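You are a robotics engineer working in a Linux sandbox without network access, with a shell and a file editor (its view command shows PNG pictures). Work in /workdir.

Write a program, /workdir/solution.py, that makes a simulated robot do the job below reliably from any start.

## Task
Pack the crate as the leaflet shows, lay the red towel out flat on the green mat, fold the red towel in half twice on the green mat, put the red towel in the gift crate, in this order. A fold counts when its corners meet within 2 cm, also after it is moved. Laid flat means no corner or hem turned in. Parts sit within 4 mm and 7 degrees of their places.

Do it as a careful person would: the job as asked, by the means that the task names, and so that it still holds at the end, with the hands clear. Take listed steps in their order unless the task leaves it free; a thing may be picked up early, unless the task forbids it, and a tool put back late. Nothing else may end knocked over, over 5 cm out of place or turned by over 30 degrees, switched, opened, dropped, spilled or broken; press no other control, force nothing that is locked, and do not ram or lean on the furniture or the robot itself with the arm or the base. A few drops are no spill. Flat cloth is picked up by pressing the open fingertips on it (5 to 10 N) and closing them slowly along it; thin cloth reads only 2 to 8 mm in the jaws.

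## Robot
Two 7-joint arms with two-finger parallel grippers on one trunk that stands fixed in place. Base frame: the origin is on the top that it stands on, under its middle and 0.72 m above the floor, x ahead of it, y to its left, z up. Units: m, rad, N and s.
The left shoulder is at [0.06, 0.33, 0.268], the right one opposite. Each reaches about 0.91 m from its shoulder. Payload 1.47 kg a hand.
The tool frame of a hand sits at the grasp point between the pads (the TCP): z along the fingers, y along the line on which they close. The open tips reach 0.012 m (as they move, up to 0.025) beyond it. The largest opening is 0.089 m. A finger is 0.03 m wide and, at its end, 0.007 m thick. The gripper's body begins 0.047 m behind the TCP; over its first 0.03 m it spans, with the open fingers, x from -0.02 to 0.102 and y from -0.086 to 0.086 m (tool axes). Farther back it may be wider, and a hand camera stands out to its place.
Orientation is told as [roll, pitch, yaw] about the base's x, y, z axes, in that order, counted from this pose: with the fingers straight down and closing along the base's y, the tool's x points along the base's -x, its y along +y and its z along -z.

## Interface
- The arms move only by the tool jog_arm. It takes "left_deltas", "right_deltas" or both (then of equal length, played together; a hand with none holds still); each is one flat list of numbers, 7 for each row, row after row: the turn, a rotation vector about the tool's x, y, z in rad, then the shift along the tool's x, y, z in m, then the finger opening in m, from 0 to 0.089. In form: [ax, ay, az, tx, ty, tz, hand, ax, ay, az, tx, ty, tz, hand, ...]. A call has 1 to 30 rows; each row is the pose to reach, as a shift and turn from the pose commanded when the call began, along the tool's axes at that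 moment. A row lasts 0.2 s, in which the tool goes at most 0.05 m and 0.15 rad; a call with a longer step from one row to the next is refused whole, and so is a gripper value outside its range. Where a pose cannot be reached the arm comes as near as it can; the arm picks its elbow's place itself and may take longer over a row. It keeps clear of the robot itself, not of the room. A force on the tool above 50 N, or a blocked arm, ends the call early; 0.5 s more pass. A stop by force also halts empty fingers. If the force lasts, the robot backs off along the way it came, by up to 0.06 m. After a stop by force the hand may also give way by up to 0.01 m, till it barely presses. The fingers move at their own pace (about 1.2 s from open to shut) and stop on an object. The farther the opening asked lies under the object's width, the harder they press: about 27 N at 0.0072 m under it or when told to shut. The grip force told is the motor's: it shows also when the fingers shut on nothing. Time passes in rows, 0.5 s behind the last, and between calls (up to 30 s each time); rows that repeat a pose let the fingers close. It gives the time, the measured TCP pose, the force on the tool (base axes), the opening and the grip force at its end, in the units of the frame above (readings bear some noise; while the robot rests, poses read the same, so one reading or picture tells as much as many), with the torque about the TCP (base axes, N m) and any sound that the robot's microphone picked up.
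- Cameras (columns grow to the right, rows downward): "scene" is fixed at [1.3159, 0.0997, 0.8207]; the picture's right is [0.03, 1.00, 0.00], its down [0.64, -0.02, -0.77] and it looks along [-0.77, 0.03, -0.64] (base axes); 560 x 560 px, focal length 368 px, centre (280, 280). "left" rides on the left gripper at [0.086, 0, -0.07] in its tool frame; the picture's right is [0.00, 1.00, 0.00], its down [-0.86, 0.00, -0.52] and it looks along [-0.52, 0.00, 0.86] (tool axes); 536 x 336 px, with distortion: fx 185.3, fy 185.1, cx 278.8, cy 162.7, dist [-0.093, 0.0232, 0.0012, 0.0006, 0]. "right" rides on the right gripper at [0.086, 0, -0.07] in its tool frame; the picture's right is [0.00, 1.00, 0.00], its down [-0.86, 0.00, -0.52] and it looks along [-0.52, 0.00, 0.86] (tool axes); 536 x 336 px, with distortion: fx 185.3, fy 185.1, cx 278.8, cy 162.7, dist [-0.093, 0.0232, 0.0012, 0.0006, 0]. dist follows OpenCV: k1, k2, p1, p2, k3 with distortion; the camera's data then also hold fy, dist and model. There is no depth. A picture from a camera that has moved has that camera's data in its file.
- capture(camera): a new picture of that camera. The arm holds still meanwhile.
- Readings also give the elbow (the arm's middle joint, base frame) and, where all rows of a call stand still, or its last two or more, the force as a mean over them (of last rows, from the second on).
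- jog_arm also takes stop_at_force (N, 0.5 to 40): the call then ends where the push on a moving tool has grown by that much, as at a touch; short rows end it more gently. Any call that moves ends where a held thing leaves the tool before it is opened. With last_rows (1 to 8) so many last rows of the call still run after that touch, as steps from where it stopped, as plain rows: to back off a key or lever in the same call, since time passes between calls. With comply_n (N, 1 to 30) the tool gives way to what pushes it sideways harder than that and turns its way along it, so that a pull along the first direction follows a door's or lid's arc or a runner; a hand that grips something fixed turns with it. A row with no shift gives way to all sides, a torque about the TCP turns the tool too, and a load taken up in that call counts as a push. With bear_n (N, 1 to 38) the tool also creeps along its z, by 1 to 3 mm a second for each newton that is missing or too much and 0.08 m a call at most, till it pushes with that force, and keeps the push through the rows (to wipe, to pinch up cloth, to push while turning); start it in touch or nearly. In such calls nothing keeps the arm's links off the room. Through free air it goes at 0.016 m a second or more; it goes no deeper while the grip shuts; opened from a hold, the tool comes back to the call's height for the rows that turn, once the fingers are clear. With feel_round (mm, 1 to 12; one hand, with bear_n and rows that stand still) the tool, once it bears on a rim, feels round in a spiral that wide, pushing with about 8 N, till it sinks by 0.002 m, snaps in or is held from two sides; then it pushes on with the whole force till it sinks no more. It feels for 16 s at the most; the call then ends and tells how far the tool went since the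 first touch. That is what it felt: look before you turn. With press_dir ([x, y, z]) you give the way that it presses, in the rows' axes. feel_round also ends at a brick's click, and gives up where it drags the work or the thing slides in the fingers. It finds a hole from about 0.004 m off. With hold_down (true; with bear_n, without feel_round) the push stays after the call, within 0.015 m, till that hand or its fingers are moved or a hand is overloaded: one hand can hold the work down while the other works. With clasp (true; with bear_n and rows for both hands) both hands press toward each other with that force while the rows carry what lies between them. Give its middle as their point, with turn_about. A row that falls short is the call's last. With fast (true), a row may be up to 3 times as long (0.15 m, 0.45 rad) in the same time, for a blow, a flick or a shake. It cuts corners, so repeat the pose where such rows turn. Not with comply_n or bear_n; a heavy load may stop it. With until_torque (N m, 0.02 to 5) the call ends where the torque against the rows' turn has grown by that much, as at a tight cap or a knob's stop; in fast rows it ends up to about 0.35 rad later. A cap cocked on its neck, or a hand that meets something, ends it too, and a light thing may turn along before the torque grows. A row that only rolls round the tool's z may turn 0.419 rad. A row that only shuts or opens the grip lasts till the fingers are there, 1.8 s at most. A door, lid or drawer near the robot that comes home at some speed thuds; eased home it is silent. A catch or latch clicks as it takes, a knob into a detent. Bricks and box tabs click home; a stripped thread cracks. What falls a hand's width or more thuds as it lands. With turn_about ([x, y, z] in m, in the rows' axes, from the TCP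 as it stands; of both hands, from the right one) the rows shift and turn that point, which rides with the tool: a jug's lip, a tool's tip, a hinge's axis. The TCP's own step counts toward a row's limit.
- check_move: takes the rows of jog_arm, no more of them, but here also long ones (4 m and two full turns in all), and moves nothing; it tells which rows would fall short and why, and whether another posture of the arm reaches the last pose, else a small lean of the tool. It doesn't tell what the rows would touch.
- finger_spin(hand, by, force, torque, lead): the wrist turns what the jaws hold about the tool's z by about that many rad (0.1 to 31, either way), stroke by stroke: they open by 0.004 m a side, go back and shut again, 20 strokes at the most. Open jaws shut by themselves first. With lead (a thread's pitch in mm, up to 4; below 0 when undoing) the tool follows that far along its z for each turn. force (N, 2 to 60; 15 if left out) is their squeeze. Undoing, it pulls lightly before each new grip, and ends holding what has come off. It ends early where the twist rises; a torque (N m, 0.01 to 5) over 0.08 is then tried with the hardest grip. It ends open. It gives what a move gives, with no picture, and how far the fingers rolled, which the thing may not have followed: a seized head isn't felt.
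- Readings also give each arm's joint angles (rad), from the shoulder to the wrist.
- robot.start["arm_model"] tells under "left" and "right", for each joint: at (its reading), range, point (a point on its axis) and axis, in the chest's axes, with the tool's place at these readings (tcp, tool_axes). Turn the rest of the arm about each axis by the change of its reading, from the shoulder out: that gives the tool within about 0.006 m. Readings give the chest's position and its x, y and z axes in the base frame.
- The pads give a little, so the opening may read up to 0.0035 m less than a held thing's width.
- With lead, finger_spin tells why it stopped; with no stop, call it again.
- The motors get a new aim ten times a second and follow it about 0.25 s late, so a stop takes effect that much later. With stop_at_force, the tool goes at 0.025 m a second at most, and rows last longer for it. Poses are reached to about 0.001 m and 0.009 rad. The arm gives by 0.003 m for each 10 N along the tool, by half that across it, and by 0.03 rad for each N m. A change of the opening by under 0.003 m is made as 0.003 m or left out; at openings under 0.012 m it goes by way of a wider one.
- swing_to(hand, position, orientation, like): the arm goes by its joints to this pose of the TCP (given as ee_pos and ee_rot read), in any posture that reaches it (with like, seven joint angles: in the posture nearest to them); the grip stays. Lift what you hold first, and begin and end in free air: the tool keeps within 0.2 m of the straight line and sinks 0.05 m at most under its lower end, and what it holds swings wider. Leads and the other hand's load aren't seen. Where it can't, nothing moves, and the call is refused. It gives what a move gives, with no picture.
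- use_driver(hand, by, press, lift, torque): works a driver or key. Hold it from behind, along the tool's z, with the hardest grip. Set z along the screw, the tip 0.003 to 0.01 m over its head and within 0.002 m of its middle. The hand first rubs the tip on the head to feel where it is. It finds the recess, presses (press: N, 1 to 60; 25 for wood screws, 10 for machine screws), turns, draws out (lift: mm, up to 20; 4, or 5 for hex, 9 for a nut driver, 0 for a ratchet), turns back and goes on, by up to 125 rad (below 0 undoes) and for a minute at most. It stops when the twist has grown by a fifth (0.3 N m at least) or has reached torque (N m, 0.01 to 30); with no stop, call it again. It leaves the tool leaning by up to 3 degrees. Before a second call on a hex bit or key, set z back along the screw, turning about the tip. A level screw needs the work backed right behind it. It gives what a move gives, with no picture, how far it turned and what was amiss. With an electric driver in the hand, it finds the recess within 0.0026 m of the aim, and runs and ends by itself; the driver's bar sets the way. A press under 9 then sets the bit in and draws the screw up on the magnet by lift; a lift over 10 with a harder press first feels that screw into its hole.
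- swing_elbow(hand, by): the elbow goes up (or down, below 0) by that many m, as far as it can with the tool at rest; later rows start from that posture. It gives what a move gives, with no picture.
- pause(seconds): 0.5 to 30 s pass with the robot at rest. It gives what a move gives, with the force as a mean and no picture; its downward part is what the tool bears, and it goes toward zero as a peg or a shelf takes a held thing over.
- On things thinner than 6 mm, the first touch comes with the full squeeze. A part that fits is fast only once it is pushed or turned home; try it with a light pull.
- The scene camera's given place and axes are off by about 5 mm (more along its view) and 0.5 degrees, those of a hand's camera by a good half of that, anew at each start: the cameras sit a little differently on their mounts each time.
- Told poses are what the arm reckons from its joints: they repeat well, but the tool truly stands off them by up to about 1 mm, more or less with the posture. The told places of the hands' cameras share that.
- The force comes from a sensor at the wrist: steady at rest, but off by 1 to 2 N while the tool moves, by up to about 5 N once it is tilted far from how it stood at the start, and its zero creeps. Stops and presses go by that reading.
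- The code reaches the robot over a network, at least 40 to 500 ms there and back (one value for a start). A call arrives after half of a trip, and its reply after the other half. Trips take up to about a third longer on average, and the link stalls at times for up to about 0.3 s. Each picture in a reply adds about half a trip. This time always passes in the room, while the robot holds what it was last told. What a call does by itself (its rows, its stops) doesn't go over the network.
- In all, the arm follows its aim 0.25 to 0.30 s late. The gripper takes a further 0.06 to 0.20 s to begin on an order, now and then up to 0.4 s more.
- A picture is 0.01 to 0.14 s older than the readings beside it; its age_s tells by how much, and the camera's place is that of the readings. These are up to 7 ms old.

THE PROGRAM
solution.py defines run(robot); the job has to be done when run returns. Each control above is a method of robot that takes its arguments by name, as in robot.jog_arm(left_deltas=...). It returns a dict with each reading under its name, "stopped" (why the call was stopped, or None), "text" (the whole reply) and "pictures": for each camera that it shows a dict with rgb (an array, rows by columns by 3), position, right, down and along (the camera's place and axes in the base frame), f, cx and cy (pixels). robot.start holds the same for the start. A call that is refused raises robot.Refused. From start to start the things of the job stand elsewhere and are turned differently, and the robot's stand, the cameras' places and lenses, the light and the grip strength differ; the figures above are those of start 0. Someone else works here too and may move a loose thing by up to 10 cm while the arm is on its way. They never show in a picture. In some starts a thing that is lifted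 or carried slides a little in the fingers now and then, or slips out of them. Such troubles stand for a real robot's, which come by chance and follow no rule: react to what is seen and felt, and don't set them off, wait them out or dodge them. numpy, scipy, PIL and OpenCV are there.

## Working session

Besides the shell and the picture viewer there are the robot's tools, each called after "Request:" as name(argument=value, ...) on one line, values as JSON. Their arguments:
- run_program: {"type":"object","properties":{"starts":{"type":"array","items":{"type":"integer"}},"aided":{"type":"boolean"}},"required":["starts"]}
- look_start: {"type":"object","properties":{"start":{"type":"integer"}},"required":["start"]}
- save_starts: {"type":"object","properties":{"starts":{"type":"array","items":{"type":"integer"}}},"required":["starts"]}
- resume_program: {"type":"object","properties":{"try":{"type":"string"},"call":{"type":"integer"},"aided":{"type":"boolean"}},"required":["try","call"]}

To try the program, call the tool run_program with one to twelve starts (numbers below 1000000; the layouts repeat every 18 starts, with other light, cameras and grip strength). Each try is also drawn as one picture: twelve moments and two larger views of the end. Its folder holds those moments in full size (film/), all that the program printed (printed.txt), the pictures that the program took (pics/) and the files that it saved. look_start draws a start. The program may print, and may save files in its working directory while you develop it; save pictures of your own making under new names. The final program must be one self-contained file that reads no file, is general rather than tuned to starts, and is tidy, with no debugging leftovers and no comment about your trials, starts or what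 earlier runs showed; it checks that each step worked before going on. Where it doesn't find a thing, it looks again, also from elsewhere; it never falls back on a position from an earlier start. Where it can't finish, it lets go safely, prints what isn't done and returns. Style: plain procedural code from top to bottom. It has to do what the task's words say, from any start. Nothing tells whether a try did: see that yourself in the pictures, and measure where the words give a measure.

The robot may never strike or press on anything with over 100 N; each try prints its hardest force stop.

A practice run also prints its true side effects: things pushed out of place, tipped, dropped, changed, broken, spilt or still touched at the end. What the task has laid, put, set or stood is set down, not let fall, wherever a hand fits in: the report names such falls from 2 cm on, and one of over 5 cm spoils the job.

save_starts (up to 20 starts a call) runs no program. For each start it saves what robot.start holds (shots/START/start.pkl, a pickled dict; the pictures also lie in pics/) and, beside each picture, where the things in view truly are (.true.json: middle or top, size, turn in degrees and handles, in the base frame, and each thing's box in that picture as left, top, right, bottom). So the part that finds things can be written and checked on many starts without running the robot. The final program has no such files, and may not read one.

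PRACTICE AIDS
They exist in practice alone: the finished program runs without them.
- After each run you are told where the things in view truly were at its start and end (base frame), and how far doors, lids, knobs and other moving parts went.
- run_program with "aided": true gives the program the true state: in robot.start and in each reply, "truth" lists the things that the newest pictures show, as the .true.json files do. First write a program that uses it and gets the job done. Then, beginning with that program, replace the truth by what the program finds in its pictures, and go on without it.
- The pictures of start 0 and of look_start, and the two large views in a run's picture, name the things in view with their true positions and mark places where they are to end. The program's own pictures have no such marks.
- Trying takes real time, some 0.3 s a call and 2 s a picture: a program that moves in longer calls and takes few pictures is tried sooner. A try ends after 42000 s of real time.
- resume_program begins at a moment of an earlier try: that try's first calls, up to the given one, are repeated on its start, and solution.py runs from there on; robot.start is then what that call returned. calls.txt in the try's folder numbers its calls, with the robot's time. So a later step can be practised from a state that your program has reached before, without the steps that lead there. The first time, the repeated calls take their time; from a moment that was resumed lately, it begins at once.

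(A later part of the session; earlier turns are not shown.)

```bash
cd /workdir && wc -l src/*.py && cat src/f_fold.py src/g_run.py
```

```text
   297 src/a_motion.py
   217 src/b_vision.py
   251 src/c_things.py
   667 src/d_pack.py
   612 src/e_towel.py
   155 src/f_fold.py
    50 src/g_run.py
  2249 total
# ---------------------------------------------------------------- folding it and putting it away

def fold_once(cells, cloth, picture):
    """Lifts the towel by the ends of its middle row, so that the halves hang together, and trails them down."""
    middle, axes, sides = frame_of(cells, cloth)
    flowers = (flowers_on(cells, cloth, picture) - middle) @ axes.T
    for hand, side in zip(HANDS, (1, -1)):
        end = np.array([side * (sides[0] / 2 - 0.018), 0.0])
        row = flowers[(abs(flowers - end) < (0.06, 0.013)).all(1), 1]
        end[1] = row.mean() if len(row) else 0.0
        pinch(hand, middle + end @ axes, axes[0], 0.05)
    direction, forth = unit(way(1, 0.06)), unit(way(0.06, -1))
    half = norm(held_at("left") - held_at("right")) / 2 * direction
    for far, z, leans, step in (
            (0.12, 0.14, (-0.3, -0.45), 0.03), (0.17, 0.19, (-0.5, -0.65), 0.03), (0.175, 0.16, (-0.5, -0.65), 0.03),
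            (0.11, 0.115, (-0.3, -0.5), 0.015), (0.035, 0.04, (0.2, -0.2), 0.02), (0.0, 0.036, (0.4, -0.1), 0.006)):
        centre = on_mat(-0.018, -0.035, z) - far * forth
        carry({hand: (place, reaching(hand, place, direction, lean * forth))
               for hand, place, lean in zip(HANDS, (centre + half, centre - half), leans)}, step)
        if z > 0.18:
            state["now"] = state["robot"].pause(seconds=1.5)
    note("ONCE", corners())


def fold_again():
    """The left hand takes its end of the first fold round to the other end, which turns that half over."""
    left, right = (at_height(aim(hand)[0], 0) for hand in HANDS)
    centre, half = (left + right) / 2, (left - right) / 2
    let_go(["right"], 0.028)
    stand_by("right")
    park("right")
    for angle, z, lean in ((0.25, 0.075, 0.15), (0.6, 0.075, 0.0), (1.0, 0.07, 0.0), (1.4, 0.06, 0.2),
                           (1.8, 0.056, 0.4), (2.2, 0.056, 0.5), (2.6, 0.056, 0.5), (2.9, 0.056, 0.5),
                           (np.pi + 0.03, 0.056, 0.5)):
        place = centre + np.cos(angle) * half + 0.95 * np.sin(angle) * np.cross(half, UP) + z * UP
        facing = turn(-angle * UP) @ unit(half)
        axes = reaching("left", place, facing, lean * np.cross(UP, facing))
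        carry({"left": (place, axes)}, 0.016 if angle < 2.7 else 0.008)
    let_go(["left"], 0.02)


def check_fold(cells, cloth, most=0.01):
    """The frame of the folded towel. Corners that do not meet make its outline too large."""
    frame = _, _, sides = frame_of(cells, cloth)
    excess = sides - TOWEL / 2
    note("FOLD", mm(frame[0]), excess, round(cloth.sum() * MAP_CELL ** 2 / sides.prod(), 3), corner_gaps(cells, cloth), rel())
    if (excess > most).any() or excess.min() < -0.015:
        raise Trouble("the corners of the folded towel do not meet")
    return frame


def open_corner(cells, cloth, picture):
    """The folded towel's outermost corner, and where the flowers lie from it along the towel's axes."""
    axes = frame_of(cells, cloth)[1]
    corner = cells[cloth][np.argmax(cells[cloth] @ axes.T @ (-1, 0.35))]
    return corner, (flowers_on(cells, cloth, picture) - corner) @ axes.T


def top_slide(before, after):
    """How far the top layer's flowers have slid from the outermost corner, and how well they then match."""
    before, after = before[(abs(before) < (0.14, 0.122)).all(1)] @ (1, 1j), after @ (1, 1j)

    def match(guess):
        moved = before * np.exp(1j * guess[2]) + complex(*guess[:2])
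        return np.exp(-(abs(moved[:, None] - after).min(1, initial=1.0) / 0.006) ** 2).mean()

    best = max(product(np.arange(-0.008, 0.025, 0.002), np.arange(-0.016, 0.037, 0.002),
                       np.arange(-0.12, 0.13, 0.02)), key=lambda guess: match(guess) - 0.5 * norm(guess[:2]))
    return np.array(best[:2]), match(best)


def clamp_fold():
    """Takes all four layers at the middle of the last fold: one finger pins them, the other turns the fold up.

    Gives the flowers as they lay before.
    """
    flowers = None
    for number, bite in enumerate((0.02, 0.017, 0.023, 0.015, 0.02, 0.026, 0.034)):
        view = towel_map(-0.1)
        middle, (out, far), sides = check_fold(*view[:2])
        flowers = open_corner(*view)[1] if flowers is None else flowers
        edge = middle + sides[0] / 2 * out
        travel("left", *viewpoint(at_height(edge, 0.2) + 0.05 * far, heading(-far), 0.1), 0.1, OPEN)
        cells = grid(edge, 0.1, MAP_CELL) + (MAT_TOP + 0.006) * UP
        band = (np.abs((cells - edge) @ np.c_[out, far]) < (0.016, 0.025)).all(-1)
        edge = edge + (cloth_on(look("left"), cells)[band].mean() - 0.5) * 0.032 * out
        note("edge", mm(edge), bite)
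        gather("left", edge + (0.004 - bite / 2) * out, far, bite + 0.008, toward=-out)
        if 0.0035 < opening("left") < 0.0065 or (number > 3 and opening("left") > 0.0028):
            return flowers
        let_go(["left"], 0.03)
    raise Trouble("the folded towel was not caught by all its layers")


def crate_view():
    return drawn_in("left", *viewpoint(at_height(shifted(state["crate"], 0, BAY_Y), 0.23), heading(way(0, -1)), 0.4))


def bay_map():
    """A grid round the large compartment, the towel's part of it and the picture."""
    state["asked"]["left"] = OPEN
    look_at_crate(crate_view)
    cells, picture = grid(shifted(state["crate"], 0, BAY_Y), 0.2, MAP_CELL) + (FLOOR + 0.006) * UP, look("left")
    picture["free"] &= ~coloured(picture, "wood")
    return cells, cloth_on(picture, cells), picture


def in_bay(cells, reach):
    """Which cells lie within that reach, along and across, of the large compartment's middle."""
    middle, axes = level_frame(shifted(state["crate"], 0, BAY_Y))
    return (np.abs((cells - middle) @ axes)[..., :2] < reach).all(-1)


def stow():
    """Draws the folded towel by its last fold over the crate's wall into the large compartment."""
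    look_at_crate(crate_view)
    flowers = clamp_fold()
    for x, z, lean, step in ((0.295, 0.06, 0.1, 0.015), (0.185, 0.095, 0.25, 0.02), (0.065, 0.095, 0.25, 0.015),
                             (-0.025, 0.08, 0.25, 0.012), (-0.072, 0.06, 0.1, 0.01), (-0.089, 0.046, 0.0, 0.008)):
        place, yaw = at_height(shifted(state["crate"], x, BAY_Y), z), state["crate"][2]
        carry({"left": (place, reaching("left", place, along(yaw + np.pi / 2), lean * along(yaw)))}, step)
        note("SEE", x, look("left") and rel(), opening("left"))
    let_go(["left"], 0.036)
    square_up(flowers)


def square_up(flowers):
    """Checks the towel in the crate. A top layer that has slid is drawn back with the fingertips."""
    for draws_left in (2, 1, 0):
        view = cells, cloth, _ = bay_map()
        if not cloth.any() or in_bay(cells[cloth], (0.122, 0.1)).mean() < 0.99:
            raise Trouble("the towel does not lie in the crate")
        axes = check_fold(cells, cloth, (0.013, 0.016))[1]      # from so near, the thick folds look wider
        corner, flowers_now = open_corner(*view)
        slide, match = top_slide(flowers, flowers_now)
        note("slide", mm(corner), slide, round(match, 2))
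        if match > 0.75 and norm(slide) < (0.0085 if draws_left else 0.012):
            return
        if match < 0.75 or not draws_left:
            raise Trouble("the corners of the towel no longer meet")
        spot = corner + (slide + (0.055, -0.05)) @ axes
        travel("left", at_height(spot, 0.06), tool_axes(heading(-axes[1])), 0.1, 0.0)
        descend("left", 0.028, 1.0, step=0.001)
        move("left", aim("left")[0] - slide @ axes, step=0.003)
        rise("left", 0.1)


def take_back():
    """Fetches a towel that lies badly in the crate back onto the mat."""
    cells, cloth, _ = bay_map()
    inner = cells[(cv2.erode(cloth.astype(np.uint8), disc(8)) > 0) & in_bay(cells, (0.07, 0.06))]
    if len(inner):
        middle = inner[np.argmin(np.linalg.norm(inner - inner.mean(0), axis=1))]
        gather("left", middle, along(state["crate"][2] + np.pi / 2), 0.05)
        put_down()
# ---------------------------------------------------------------- the job

ATTEMPTS = 6


def put_towel_away():
    for attempt in range(ATTEMPTS):
        try:
            if attempt:
                put_down()
                take_back()
            view = lay_out()
            note("FLAT", corners())
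            fold_once(*view)
            fold_again()
            stow()
            note("STOWED")
            return
        except (Trouble, state["robot"].Refused) as trouble:
            note("TROUBLE", trouble, corners())
            print("With the towel:", trouble)
    raise Trouble("the towel did not come to lie folded in the crate")


def withdraw():
    """Sets down what the hands still hold, opens them and takes them out of the way."""
    for hand in HANDS[::-1]:
        try:
            if grip_force(hand) > 5:
                descend(hand, 0.04, 3.0)
                set_fingers(hand, min(opening(hand) + 0.025, OPEN))
            rise(hand, CARRY_HEIGHT)
            clear_away(hand)
        except (Trouble, state["robot"].Refused) as trouble:
            print(f"The {hand} hand stays where it is: {trouble}.")


def run(robot):
    state.update(robot=robot, now=robot.start, aim={}, asked=dict.fromkeys(HANDS, OPEN),
                 mount={hand: np.zeros(6) for hand in HANDS}, gains={hand: np.ones(3) for hand in HANDS},
                 places={}, feet={}, tried=[], chance=np.random.default_rng(0))
    undone = "packing the crate, and spreading, folding and packing the towel"
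    try:
        pack_crate(survey(robot.start))
        note("PACKED")
        undone = "spreading, folding and packing the towel"
        put_towel_away()
    except (Trouble, robot.Refused) as trouble:
        print(f"Not done: {undone} ({trouble}).")
    withdraw()
```

```bash
cd /workdir && cat src/a_motion.py
```

```text
"""Packs the gift crate, lays the towel flat, folds it twice and puts it into the crate."""
from itertools import product

import cv2
import numpy as np
from scipy import ndimage
from scipy.optimize import least_squares
from scipy.spatial.transform import Rotation
from scipy.special import expit

UP = np.array([0.0, 0.0, 1.0])
DOWN_POSE = np.diag([-1.0, 1.0, -1.0])      # tool axes at roll = pitch = yaw = 0
CAMERA_AT = np.array([0.086, 0.0, -0.07])   # hand camera, in the tool frame
HANDS = ("left", "right")
OTHER = {"left": "right", "right": "left"}
SHOULDER = {"left": np.array([0.06, 0.33, 0.268]), "right": np.array([0.06, -0.33, 0.268])}
JOINT_SENSE = {"left": -1, "right": 1}     # the arms mirror each other
OPEN = 0.089
WRIST = 0.247          # how far the wrist lies behind the grasp point
CARRY_HEIGHT = 0.19    # of a hand that takes a part over the others
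SAFE_HEIGHT = 0.34     # of a hand that passes over the leaflet

state = {}      # the robot, its last readings, the openings asked and what was found so far


class Trouble(Exception):
    """A step could not be finished."""


# ---------------------------------------------------------------- geometry

def turn(vector):
    return cv2.Rodrigues(np.asarray(vector, float))[0]


def turn_between(a, b):
    """Rotation vector, in base axes, that takes the axes a to the axes b."""
    return Rotation.from_matrix(b @ a.T).as_rotvec()


def along(angle):
    return np.array([np.cos(angle), np.sin(angle), 0.0])


def heading(vector):
    return np.arctan2(vector[1], vector[0])


def norm(vector):
    return float(np.linalg.norm(vector))


def unit(vector):
    return vector / max(norm(vector), 1e-9)


def wrap(angle, period=2 * np.pi):
    return (angle + period / 2) % period - period / 2


def at_height(point, z):
    return np.array([point[0], point[1], z])


def tool_axes(yaw, lean=(0, 0, 0)):
    """Fingers down at that yaw, then tipped toward the level vector lean by its length."""
    return turn(np.cross(lean, UP)) @ turn(yaw * UP) @ DOWN_POSE


def yaw_and_lean(axes):
    fingers = axes[:, 2]
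    lean = unit(at_height(fingers, 0)) * np.arccos(np.clip(-fingers[2], -1, 1))
    return heading(-(turn(np.cross(UP, lean)) @ axes)[:, 0]), lean


# ---------------------------------------------------------------- moving the arms

def pose(hand):
    now = state["now"]
    axes = Rotation.from_euler("xyz", now[hand + "_ee_rot"]).as_matrix() @ DOWN_POSE
    return np.array(now[hand + "_ee_pos"]), axes


def aim(hand):
    return state["aim"].get(hand) or pose(hand)


def opening(hand):
    return state["now"][hand + "_gripper_width"]


def grip_force(hand):
    return state["now"][hand + "_grip_force"]


def force(hand):
    return np.array(state["now"][hand + "_force"])


def wrench(hand):
    return np.array([state["now"][hand + "_force"], state["now"][hand + "_ft_torque"]])


def tip_length(width):
    """How far the fingertips reach beyond the grasp point at an opening."""
    return np.interp(width, [0.015, 0.03, 0.045, 0.06, 0.075, OPEN], [0.025, 0.0247, 0.0235, 0.0212, 0.0172, 0.012])


def bearing_of(hand, place):
    return heading(place[:2] - SHOULDER[hand][:2])


def distance_of(hand, place):
    return norm(place[:2] - SHOULDER[hand][:2])


def wrist_reach(hand, place, axes):
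    return norm(place - WRIST * axes[:, 2] - SHOULDER[hand])


def cramped(hand, place, axes):
    """Whether a pose brings the wrist so near the shoulder that the elbow has to swing down."""
    return wrist_reach(hand, place, axes) < 0.2


def deltas(hand, rows):
    """Rows of (place, axes, opening) in the form that the arm takes; turns may pass half a round."""
    (here, axes), flat, last = aim(hand), [], np.zeros(3)
    for place, row_axes, width in rows:
        twist = axes.T @ turn_between(axes, row_axes)
        last = min(twist, twist - 2 * np.pi * unit(twist), key=lambda other: norm(other - last))
        flat += [*last, *(axes.T @ (place - here)), width]
    return {hand + "_deltas": [float(value) for value in flat]}


def play(paths, **options):
    """Runs rows of (place, axes[, opening]) for one or both hands; tells whether it was stopped."""
    if any(cramped(hand, *row[:2]) and not cramped(hand, *aim(hand)) for hand in paths for row in paths[hand]):
        raise Trouble("a hand would come too near its own base")
    count = max(len(rows) for rows in paths.values())
    for first in range(0, count, 30):
        orders = {}
        for hand, rows in paths.items():
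            part = []
            for row in (rows + rows[-1:] * count)[first:min(first + 30, count)]:
                if len(row) > 2:
                    state["asked"][hand] = row[2]
                part.append((*row[:2], state["asked"][hand]))
            orders.update(deltas(hand, part))
            state["aim"][hand] = part[-1][:2]
        state["now"] = state["robot"].jog_arm(**orders, **options)
        for hand in paths:
            follow_aim(hand, bool(state["now"]["stopped"] or "bear_n" in options))
        if state["now"]["stopped"] or "out of reach" in state["now"]["text"]:
            return True
    return False


def follow_aim(hand, lost):
    """Keeps track of the commanded pose, which the readings only show in coarse steps."""
    (place, axes), (true_place, true_axes) = aim(hand), pose(hand)
    shift, twist = true_place - place, turn_between(axes, true_axes)
    lost = lost or norm(shift) > 0.01 or norm(twist) > 0.06
    share = 1.0 if lost else 0.2 if norm(force(hand)) < 1.5 else 0.0
    state["aim"][hand] = place + share * shift, turn(share * twist) @ axes


def line(start, end, step=0.04, count=None):
    shift, twist = end[0] - start[0], turn_between(start[1], end[1])
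    count = count or int(max(norm(shift) / step, norm(twist) / 0.13)) + 1
    return [(start[0] + shift * k / count, turn(twist * k / count) @ start[1])
            for k in range(1, count + 1)]


def polar(hand, place, axes):
    """A pose about the shoulder. The yaw is counted so that the last joint never meets its stop."""
    out = place - SHOULDER[hand]
    bearing = heading(out)
    yaw, lean = yaw_and_lean(axes)
    return np.r_[norm(out[:2]), bearing, place[2], (yaw - bearing) % (2 * np.pi),
                 (turn(-bearing * UP) @ lean)[:2]]


def arc(hand, start, end, straight=False):
    """Rows that lead round the arm's own base; with straight, they leave the line only where the base is near."""
    a, b = polar(hand, *start), polar(hand, *end)
    wrist = np.pi - JOINT_SENSE[hand] * state["now"][hand + "_joint angles"][6]
    a[3] = wrist + wrap(a[3] - wrist)
    for count in range(1, 300):
        rows = []
        for k in range(count + 1):
            reach, bearing, z, yaw, lean_x, lean_y = a + (b - a) * k / count
            if straight:
                chord = start[0] + (end[0] - start[0]) * k / count
                reach, bearing = max(distance_of(hand, chord), min(reach, 0.28)), bearing_of(hand, chord)
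            rows.append((at_height(SHOULDER[hand] + reach * along(bearing), z),
                         tool_axes(yaw + bearing, turn(bearing * UP) @ [lean_x, lean_y, 0])))
        if all(norm(q[0] - p[0]) < 0.04 and norm(turn_between(p[1], q[1])) < 0.13
               for p, q in zip(rows, rows[1:])):
            return rows[1:]


def move(hand, place, axes=None, width=None, step=0.04, **options):
    if width is not None:
        state["asked"][hand] = width
    start = aim(hand)
    return play({hand: line(start, (place, start[1] if axes is None else axes), step)}, **options)


def drawn_in(hand, place, axes, most=0.7):
    """A pose, drawn toward the base if the arm would else be stretched."""
    while wrist_reach(hand, place, axes) > most and distance_of(hand, place) > 0.3:
        place = place - 0.01 * along(bearing_of(hand, place))
    return place, axes


def raised(hand, place, axes, height):
    return drawn_in(hand, at_height(place, max(height, place[2])), axes, max(0.66, wrist_reach(hand, place, axes)))


def travel(hand, place, axes, height=None, width=None):
    """Up to a clear height, round the base, and down to the place. A part is carried over the table."""
    if width is not None:
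        state["asked"][hand] = width
    mend_posture(hand)
    start = aim(hand)
    if height is None:
        height = max(CARRY_HEIGHT, start[0][2])
    lifted, above = raised(hand, *start, height), raised(hand, place, axes, height)
    rows = line(start, lifted) if height > start[0][2] + 0.002 else []
    rows += arc(hand, lifted, above, straight=bool(state["places"]) and grip_force(hand) > 5)
    rows += line(above, (place, axes)) if above[0][2] > place[2] + 0.002 else []
    if play({hand: rows}):
        raise Trouble(state["now"]["stopped"] or f"the {hand} arm does not reach that far")
    raise_elbow(hand)


def descend(hand, z, touch, step=0.005):
    """Straight down to z, or till the push has grown by touch; tells whether it met something."""
    place, axes = aim(hand)
    touched = move(hand, at_height(place, z), step=step, stop_at_force=touch)
    if touched:
        place, axes = line((place, axes), pose(hand), count=2)[0]
        state["aim"][hand] = at_height(place, pose(hand)[0][2]), axes
    return touched


def rise(hand, z):
    move(hand, at_height(aim(hand)[0], max(z, aim(hand)[0][2])))


def set_fingers(hand, width):
    play({hand: [(*aim(hand), width)]})


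def can_reach(hand, place, axes):
    rows = arc(hand, aim(hand), (at_height(place, max(place[2], 0.15)), axes))
    rows = rows[::-1][::len(rows) // 10 + 1][::-1] + [(place, axes)]
    orders = deltas(hand, [(*row, state["asked"][hand]) for row in rows])
    return "short" not in state["robot"].check_move(**orders)["text"]


def wrist_turn(hand, place, yaw):
    """How far a yaw at that place turns the wrist from the middle of its range."""
    return abs(wrap(yaw - bearing_of(hand, place) - np.pi))


def come_to_rest(hand):
    """An arm that has swung by its joints still moves a little when the call ends."""
    state["now"] = state["robot"].pause(seconds=1.0)
    follow_aim(hand, True)


def raise_elbow(hand):
    """Brings an elbow that has swung out sideways back over the line from shoulder to wrist."""
    place, axes = pose(hand)
    sideways = np.cross(UP, unit(at_height(place - WRIST * axes[:, 2] - SHOULDER[hand], 0)))
    if abs((np.array(state["now"][hand + "_elbow"]) - SHOULDER[hand]) @ sideways) > 0.06:
        state["robot"].swing_elbow(hand=hand, by=0.3)
        come_to_rest(hand)


def mend_posture(hand):
    """Turns back an upper arm that has swung round its shoulder: from there the elbow would sink."""
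    if abs(state["now"][hand + "_joint angles"][2]) < np.pi / 2:
        return
    out = at_height(aim(hand)[0] - SHOULDER[hand], 0)
    rise(hand, 0.2)
    move(hand, aim(hand)[0] + max(0.0, 0.34 - norm(out)) * unit(out))
    now, joints = state["now"], state["now"][hand + "_joint angles"]
    like = [float(JOINT_SENSE[hand] * heading(out)), 0.0, 0.0, joints[3], 0.0, joints[5], joints[6]]
    try:
        state["robot"].swing_to(hand=hand, position=list(now[hand + "_ee_pos"]),
                                orientation=list(now[hand + "_ee_rot"]), like=like)
    except state["robot"].Refused:
        return
    come_to_rest(hand)
```

```bash
cd /workdir && sed -n 1,330p src/e_towel.py
```

```text
# ---------------------------------------------------------------- seeing the towel

TOWEL = np.array([0.395, 0.275])
PITCH = 0.028           # of the flowers in a row; the rows run along the long hems
MAP_CELL = 0.002


def disc(radius):
    return cv2.getStructuringElement(cv2.MORPH_ELLIPSE, (2 * radius + 1,) * 2)


def largest_part(mask):
    parts, count = ndimage.label(mask)
    return parts == 1 + np.argmax(np.bincount(parts.ravel(), minlength=2)[1:])


def cloth_on(picture, points):
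    """Which points of a grid with 2 mm between them the towel covers, its white flowers included."""
    hue, saturation, value = np.moveaxis(picture["hsv"], -1, 0)
    red = coloured(picture, "red") & picture["free"]
    pale = (saturation < 0.45) & (value > 0.55) & ~coloured(picture, "green") & picture["free"]
    red, pale = np.moveaxis(sample(np.dstack([red, pale]), project(picture, points)) > 0.5, -1, 0)
    red = cv2.morphologyEx(red.astype(np.uint8), cv2.MORPH_OPEN, disc(1))
    parts, count = ndimage.label(cv2.morphologyEx(pale.astype(np.uint8), cv2.MORPH_OPEN, disc(2)))
    flowers = (np.bincount(parts.ravel()) < 200)[parts]
    cloth = cv2.morphologyEx(red | flowers, cv2.MORPH_CLOSE, disc(5))
    return ndimage.binary_fill_holes(largest_part(cloth & cv2.dilate(red, disc(7))))


def towel_map(aside=0.0):
    """A grid on the table, the towel's part of it and the picture, taken by the left hand from above."""
    centre = on_mat(0, 0.035)
    eye = at_height(centre, 0.36) + way(aside, 0)
    make_room("left", eye)
    travel("left", *drawn_in("left", *viewpoint(eye, heading(way(0, -1)), 0.2)), 0.2, OPEN)
    cells, picture = grid(centre, 0.4, MAP_CELL) + (MAT_TOP + 0.002) * UP, look("left")
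    cloth = cloth_on(picture, cells)
    if cloth.sum() * MAP_CELL ** 2 < 0.005:
        raise Trouble("the towel is not in sight")
    note("map", corners())
    return cells, cloth, picture


def right_angles(cells, cloth):
    """The points where the outline is like a flat corner, each with the way into the cloth and its misfit."""
    offsets = grid((0, 0), 0.032, MAP_CELL)
    apart = np.linalg.norm(offsets, axis=-1)
    ways, misfits = [along(angle) for angle in np.radians(np.arange(0, 360, 6))], []
    for inward in ways:
        wedge = expit((offsets @ inward - np.abs(offsets @ np.cross(UP, inward))) / 0.0007)
        weights = (apart < 0.033) / (apart + 0.012)
        wrong = cv2.filter2D(cloth.astype(np.float32), -1, weights * (1 - 2 * wedge)) + (weights * wedge).sum()
        misfits.append(wrong / (weights * wedge).sum())
    least, which = np.min(misfits, 0), np.argmin(misfits, 0)
    tips = (least < 0.35) & (least == ndimage.minimum_filter(least, 21))
    return [(tip, ways[number], misfit) for tip, number, misfit in zip(cells[tips], which[tips], least[tips])]


def flowers_on(cells, cloth, picture):
    rgb = sample(picture["rgb"], project(picture, cells))
    pale = rgb[..., 1] / (rgb[..., 0] + 10)
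    low, high = np.percentile(pale[cloth], [25, 97])
    pale = np.clip((pale - low) / (high - low), 0, 1) * cloth
    blobs = ndimage.gaussian_filter(pale, 2.0) - ndimage.gaussian_filter(pale, 4.0)
    tops = (blobs == ndimage.maximum_filter(blobs, footprint=disc(5))) & (blobs > 0.12)
    weights = np.maximum(blobs, 0)[..., None] ** 2
    sums = cv2.filter2D(np.dstack([cells * weights, weights]), -1, disc(3) * 1.0)[tops]
    return sums[:, :3] / sums[:, 3:]


def row_share(flowers, start, end, across):
    """The share of a line beside which a row of flowers lies open to view, as along an uncovered long hem."""
    spots = (flowers - start) @ np.c_[unit(end - start), across]
    spots = spots[(spots[:, 1] > -0.02) & (spots[:, 1] < 0.055)]
    gaps = spots[None] - spots[:, None]
    linked = (np.abs(np.linalg.norm(gaps, axis=-1) - PITCH) < 0.0025) & (gaps[..., 0] > 0.86 * PITCH)
    beyond = np.arange(0.02, norm(end - start) - 0.02, 0.005)[:, None] - spots[linked.any(1), 0]
    return ((beyond > 0) & (beyond < PITCH)).any(1).mean()


def height_at(place, pictures):
    """The height at which both pictures show the same pattern, for what the first shows at a place."""
    eye = camera(pictures[0])[0]
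    heights = np.arange(0, 0.08, 0.003)
    patch = (grid(place, 0.018, MAP_CELL) + place[2] * UP).reshape(-1, 3)
    patches = eye + (1 - heights / eye[2])[:, None, None] * (patch - eye)
    reds = [sample(cv2.GaussianBlur(coloured(picture, "red") * 1.0, (0, 0), 1.0), project(picture, patches))
            for picture in pictures]
    return heights[np.argmin(((reds[0] - reds[1]) ** 2).sum(1))]


def frame_of(cells, cloth):
    """The middle of the least rectangle round the towel, its axes (the first along the mat) and its sides."""
    near = state["mat"][2]
    middle, sides, angle = cv2.minAreaRect(cells[cloth][:, :2].astype(np.float32))
    yaw = near + wrap(np.radians(angle) - near, np.pi / 2)
    axes = np.array([along(yaw), along(yaw - np.pi / 2)])
    spread = cells[cloth] @ axes.T
    low, high = np.percentile(spread, [1.5, 98.5], axis=0)
    return at_height((low + high) / 2 @ axes, MAT_TOP), axes, (high - low) / 0.97


# ---------------------------------------------------------------- taking hold of it

PRESS = 6.5
RIDGE = 0.013           # how far the fingers close while they press
TIP_DEPTH = 0.018       # of a pinch across a corner, from its tip
NO_LEAN = np.zeros(3)


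def reaching(hand, place, facing, lean=NO_LEAN, level=False):
    """Fingers down with the camera on the side of facing, tipped by lean and as the reach asks.

    With level, the reach does not lift one fingertip above the other.
    """
    out = facing if level else unit(at_height(place - SHOULDER[hand], 0))
    for more in sorted(np.arange(-1.3, 1.31, 0.05), key=lambda more: abs(more - 0.01)):
        axes = tool_axes(heading(-facing), lean + more * out)
        body = min((place + axes @ [x, y, -0.047])[2] for x, y in ((0, 0.086), (0, -0.086), (0.102, 0)))
        if 0.205 < wrist_reach(hand, place, axes) < (0.71 if level else 0.66) and body > 0.015:
            return axes
    raise Trouble(f"the {hand} hand cannot reach the towel")


def can_pinch(hand, place):
    """Whether a place is in reach, and clear of the crate, the leaflet and the table's edge."""
    u, v = (place - on_mat(0, 0)) @ np.c_[way(1, 0), way(0, 1)]
    return 0.17 < norm((place - SHOULDER[hand])[:2]) < 0.72 and -0.25 < u < 0.205 and -0.19 < v < 0.185


def clear_away(hand):
    back_off(hand)
    if hand == "right" and aim(hand)[0][2] < SAFE_HEIGHT - 0.01:
        stand_by(hand)
    else:
        park(hand)


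def make_room(hand, place):
    """Sends the other hand away if it is idle and near a place that this one is to go to."""
    other = OTHER[hand]
    if not holds_cloth(other) and norm((aim(other)[0] - place)[:2]) < 0.27:
        clear_away(other)


def approach(hand, place, axes, width):
    """Goes to a pose low over the mat; from far off, by way of the place past the leaflet."""
    make_room(hand, place)
    if hand == "right" and norm((aim(hand)[0] - on_mat(0, 0))[:2]) > 0.45:
        stand_by(hand)
    travel(hand, place, axes, 0.12, width)


def shut_on_cloth(hand):
    """Fingers that meet a thick fold stop too soon; a second bite holds it firmly."""
    set_fingers(hand, 0.0)
    if grip_force(hand) < 18:
        set_fingers(hand, opening(hand) + 0.005)
        set_fingers(hand, 0.0)


def touch_mat(hand, tips):
    """Lowers fingertips that reach that far beyond the grasp point till they touch the cloth."""
    return descend(hand, tips + 0.015, 3.0) or descend(hand, tips - 0.008, 3.0, step=0.0015)


def gather(hand, middle, facing, span, above=0.045, toward=NO_LEAN):
    """Presses the open fingertips on the cloth to both sides of middle, and closes them along it."""
    axes = reaching(hand, at_height(middle, 0.03), facing, level=True)

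    def row(width, z):
        return at_height(middle, z) + (span - width) / 2 * toward - tip_length(width) * axes[:, 2], axes, width

    approach(hand, *row(span, above))
    touch_mat(hand, tip_length(span))
    widths = [span, span, *np.linspace(span, RIDGE, max(int(span / 0.006), 6)), RIDGE]
    for _ in range(2):
        z = (aim(hand)[0] + tip_length(opening(hand)) * axes[:, 2])[2]
        play({hand: [row(width, z) for width in widths]}, bear_n=PRESS, press_dir=list(-axes[2]))
        widths = [width for width in widths if width < opening(hand) - 0.004]
        if "left the tool" not in (state["now"]["stopped"] or "") or not widths:
            break
    rise(hand, aim(hand)[0][2] + 0.0065)     # the table's drag would hold the fingers back
    shut_on_cloth(hand)
    rise(hand, aim(hand)[0][2] + 0.01)
    note("gathered", hand, mm(middle), opening(hand), grip_force(hand))


def holds_cloth(hand):
    return state["asked"][hand] == 0 and opening(hand) > 0.0004


def pinch(hand, middle, facing, span, **options):
    if not can_pinch(hand, middle):
        raise Trouble(f"the {hand} hand cannot reach the towel")
    for more in (0.0, 0.008):
        gather(hand, middle + more * unit(on_mat(0, 0) - middle), facing, min(span + more, OPEN), **options)
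        if opening(hand) > 0.0014:
            return
    raise Trouble(f"the {hand} hand did not get hold of the towel")


def carry(goals, step=0.03):
    """Moves hands that hold the towel together, in straight lines, to their (place, axes)."""
    count = max(len(line(aim(hand), goal, step)) for hand, goal in goals.items())
    stopped = play({hand: line(aim(hand), goal, count=count) for hand, goal in goals.items()})
    if stopped or not all(map(holds_cloth, goals)):
        raise Trouble("the towel could not be carried on")
    for hand in goals:
        raise_elbow(hand)


def facing_of(hand):
    return -along(yaw_and_lean(aim(hand)[1])[0])


def overhang(axes):
    """How far the lean of a hand takes the cloth in its fingertips off the place under the grasp point."""
    return 0.02 * (axes[:, 2] + UP)


def held_at(hand):
    return aim(hand)[0] + overhang(aim(hand)[1])


def hold_out(right, direction, length, step=0.03, facings=None):
    """Carries the towel till the right hand holds it at right and the left one that far from there.

    The hands turn with the line between them, unless they are told which way to face.
    """
    twist = turn((heading(direction) - heading(held_at("left") - held_at("right"))) * UP)
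    facings, goals = facings or [twist @ facing_of(hand) for hand in HANDS], {}
    for hand, place, facing in zip(HANDS, (right + length * unit(direction), right), facings):
        axes = reaching(hand, place, facing)
        goals[hand] = place - overhang(axes), axes
    carry(goals, step)


def tighten(step=0.01):
    """Draws the hands apart till the towel pulls at them; gives the length of cloth between them."""
    direction = unit(held_at("left") - held_at("right"))
    slack = (force("right") - force("left")) @ direction / 2
    while norm(held_at("left") - held_at("right")) < norm(TOWEL):
        move("left", aim("left")[0] + step * direction)
        if not all(map(holds_cloth, HANDS)):
            break
        if (force("right") - force("left")) @ direction / 2 > slack + 0.9:
            note("taut", round(norm(held_at("left") - held_at("right")), 3), corners())
            return norm(held_at("left") - held_at("right"))
    raise Trouble("the towel does not hang from both hands")


def let_go(hands=HANDS, width=0.04):
    play({hand: [(*aim(hand), width)] for hand in hands})
    play({hand: line(aim(hand), (aim(hand)[0] - 0.07 * aim(hand)[1][:, 2], aim(hand)[1]), count=3)
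          for hand in hands})


def back_off(hand):
    """Takes a hand that leans toward its own base outward, to where it can stand upright."""
    place, axes = aim(hand)
    out = at_height(place - SHOULDER[hand], 0)
    if norm(out) < 0.26:
        move(hand, at_height(SHOULDER[hand] + 0.26 * unit(out), max(place[2], 0.12)))


def put_down():
    """Lays whatever the hands still hold of the towel on the mat, and takes the right arm out of the way."""
    lifted = [hand for hand in HANDS if holds_cloth(hand) and aim(hand)[0][2] > 0.09]
    if len(lifted) == 2:
        for z in (0.35, 0.06):
            play({hand: line(aim(hand), (place, reaching(hand, place, facing_of(hand))), count=25)
                  for hand, place in zip(HANDS, (on_mat(0.07, 0.07, z), on_mat(-0.14, -0.11, z)))})
    for hand in HANDS[::-1]:
        if lifted != [hand] and state["asked"][hand] < 0.03:
            let_go([hand])
    if lifted != ["right"]:
        clear_away("right")
    if lifted != ["left"]:
        back_off("left")
    if len(lifted) == 1:
        drag_out(lifted[0])
    if lifted == ["right"]:
        clear_away("right")


def drag_out(hand):
    """Trails the towel down along the mat with one hand, so that its lowest corner comes to lie free."""
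    start, end = ((-0.14, 0.04), (0.15, 0.07)) if hand == "left" else ((-0.05, 0.1), (-0.1, -0.15))
    facing = way(0, 1) if hand == "left" else way(1, 0)
    park(OTHER[hand])
    move(hand, *raised(hand, *aim(hand), 0.48))
    for place in (on_mat(*start, 0.48), on_mat(*start, 0.33), on_mat(*end, 0.05)):
        travel(hand, place, reaching(hand, place, facing), 0.0)
    let_go([hand], 0.06)


# ---------------------------------------------------------------- laying it flat

ROUNDS = 40
CORNERS = np.array([[1, -1], [-1, -1], [1, 1], [-1, 1]])    # near left, near right, far left, far right
FLAT_GAPS = np.array([0.0105, 0.0105, 0.0075, 0.0075])      # the corners that were held keep a slight curl
HANGING_END = 0.44   # the height at which the right hand takes the end of the hanging towel


def base_in_way():
    """Whether the left arm's base stands right by the mat; else the mat's far side is hard to reach."""
    return distance_of("left", state["mat"]) < 0.45


def hanging_place(z):
    return on_mat(-0.15, 0.02, z) if base_in_way() else on_mat(0.08, -0.1, z)


def pointing(hand):
    """The way that a hand points when it holds the towel in the air."""
    return bearing_of(hand, hanging_place(0)) - (hand == "left") * (1.0 if base_in_way() else 0.35)


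def level_hand(hand, lean=1.4):
    return tool_axes(pointing(hand) + np.pi, lean * along(pointing(hand)))


def hanging_tips(picture, top):
    """The towel's points that seem to hang farthest from top, taken to lie in the upright plane under it."""
    eye = camera(picture)[0]
    across = np.cross(UP, unit(at_height(top - eye, 0)))
    plane = (top + np.arange(-0.2, 0.2, MAP_CELL)[:, None] * across
             - np.arange(0, 0.65, MAP_CELL)[:, None, None] * UP)
    cloth = cloth_on(picture, plane)
```

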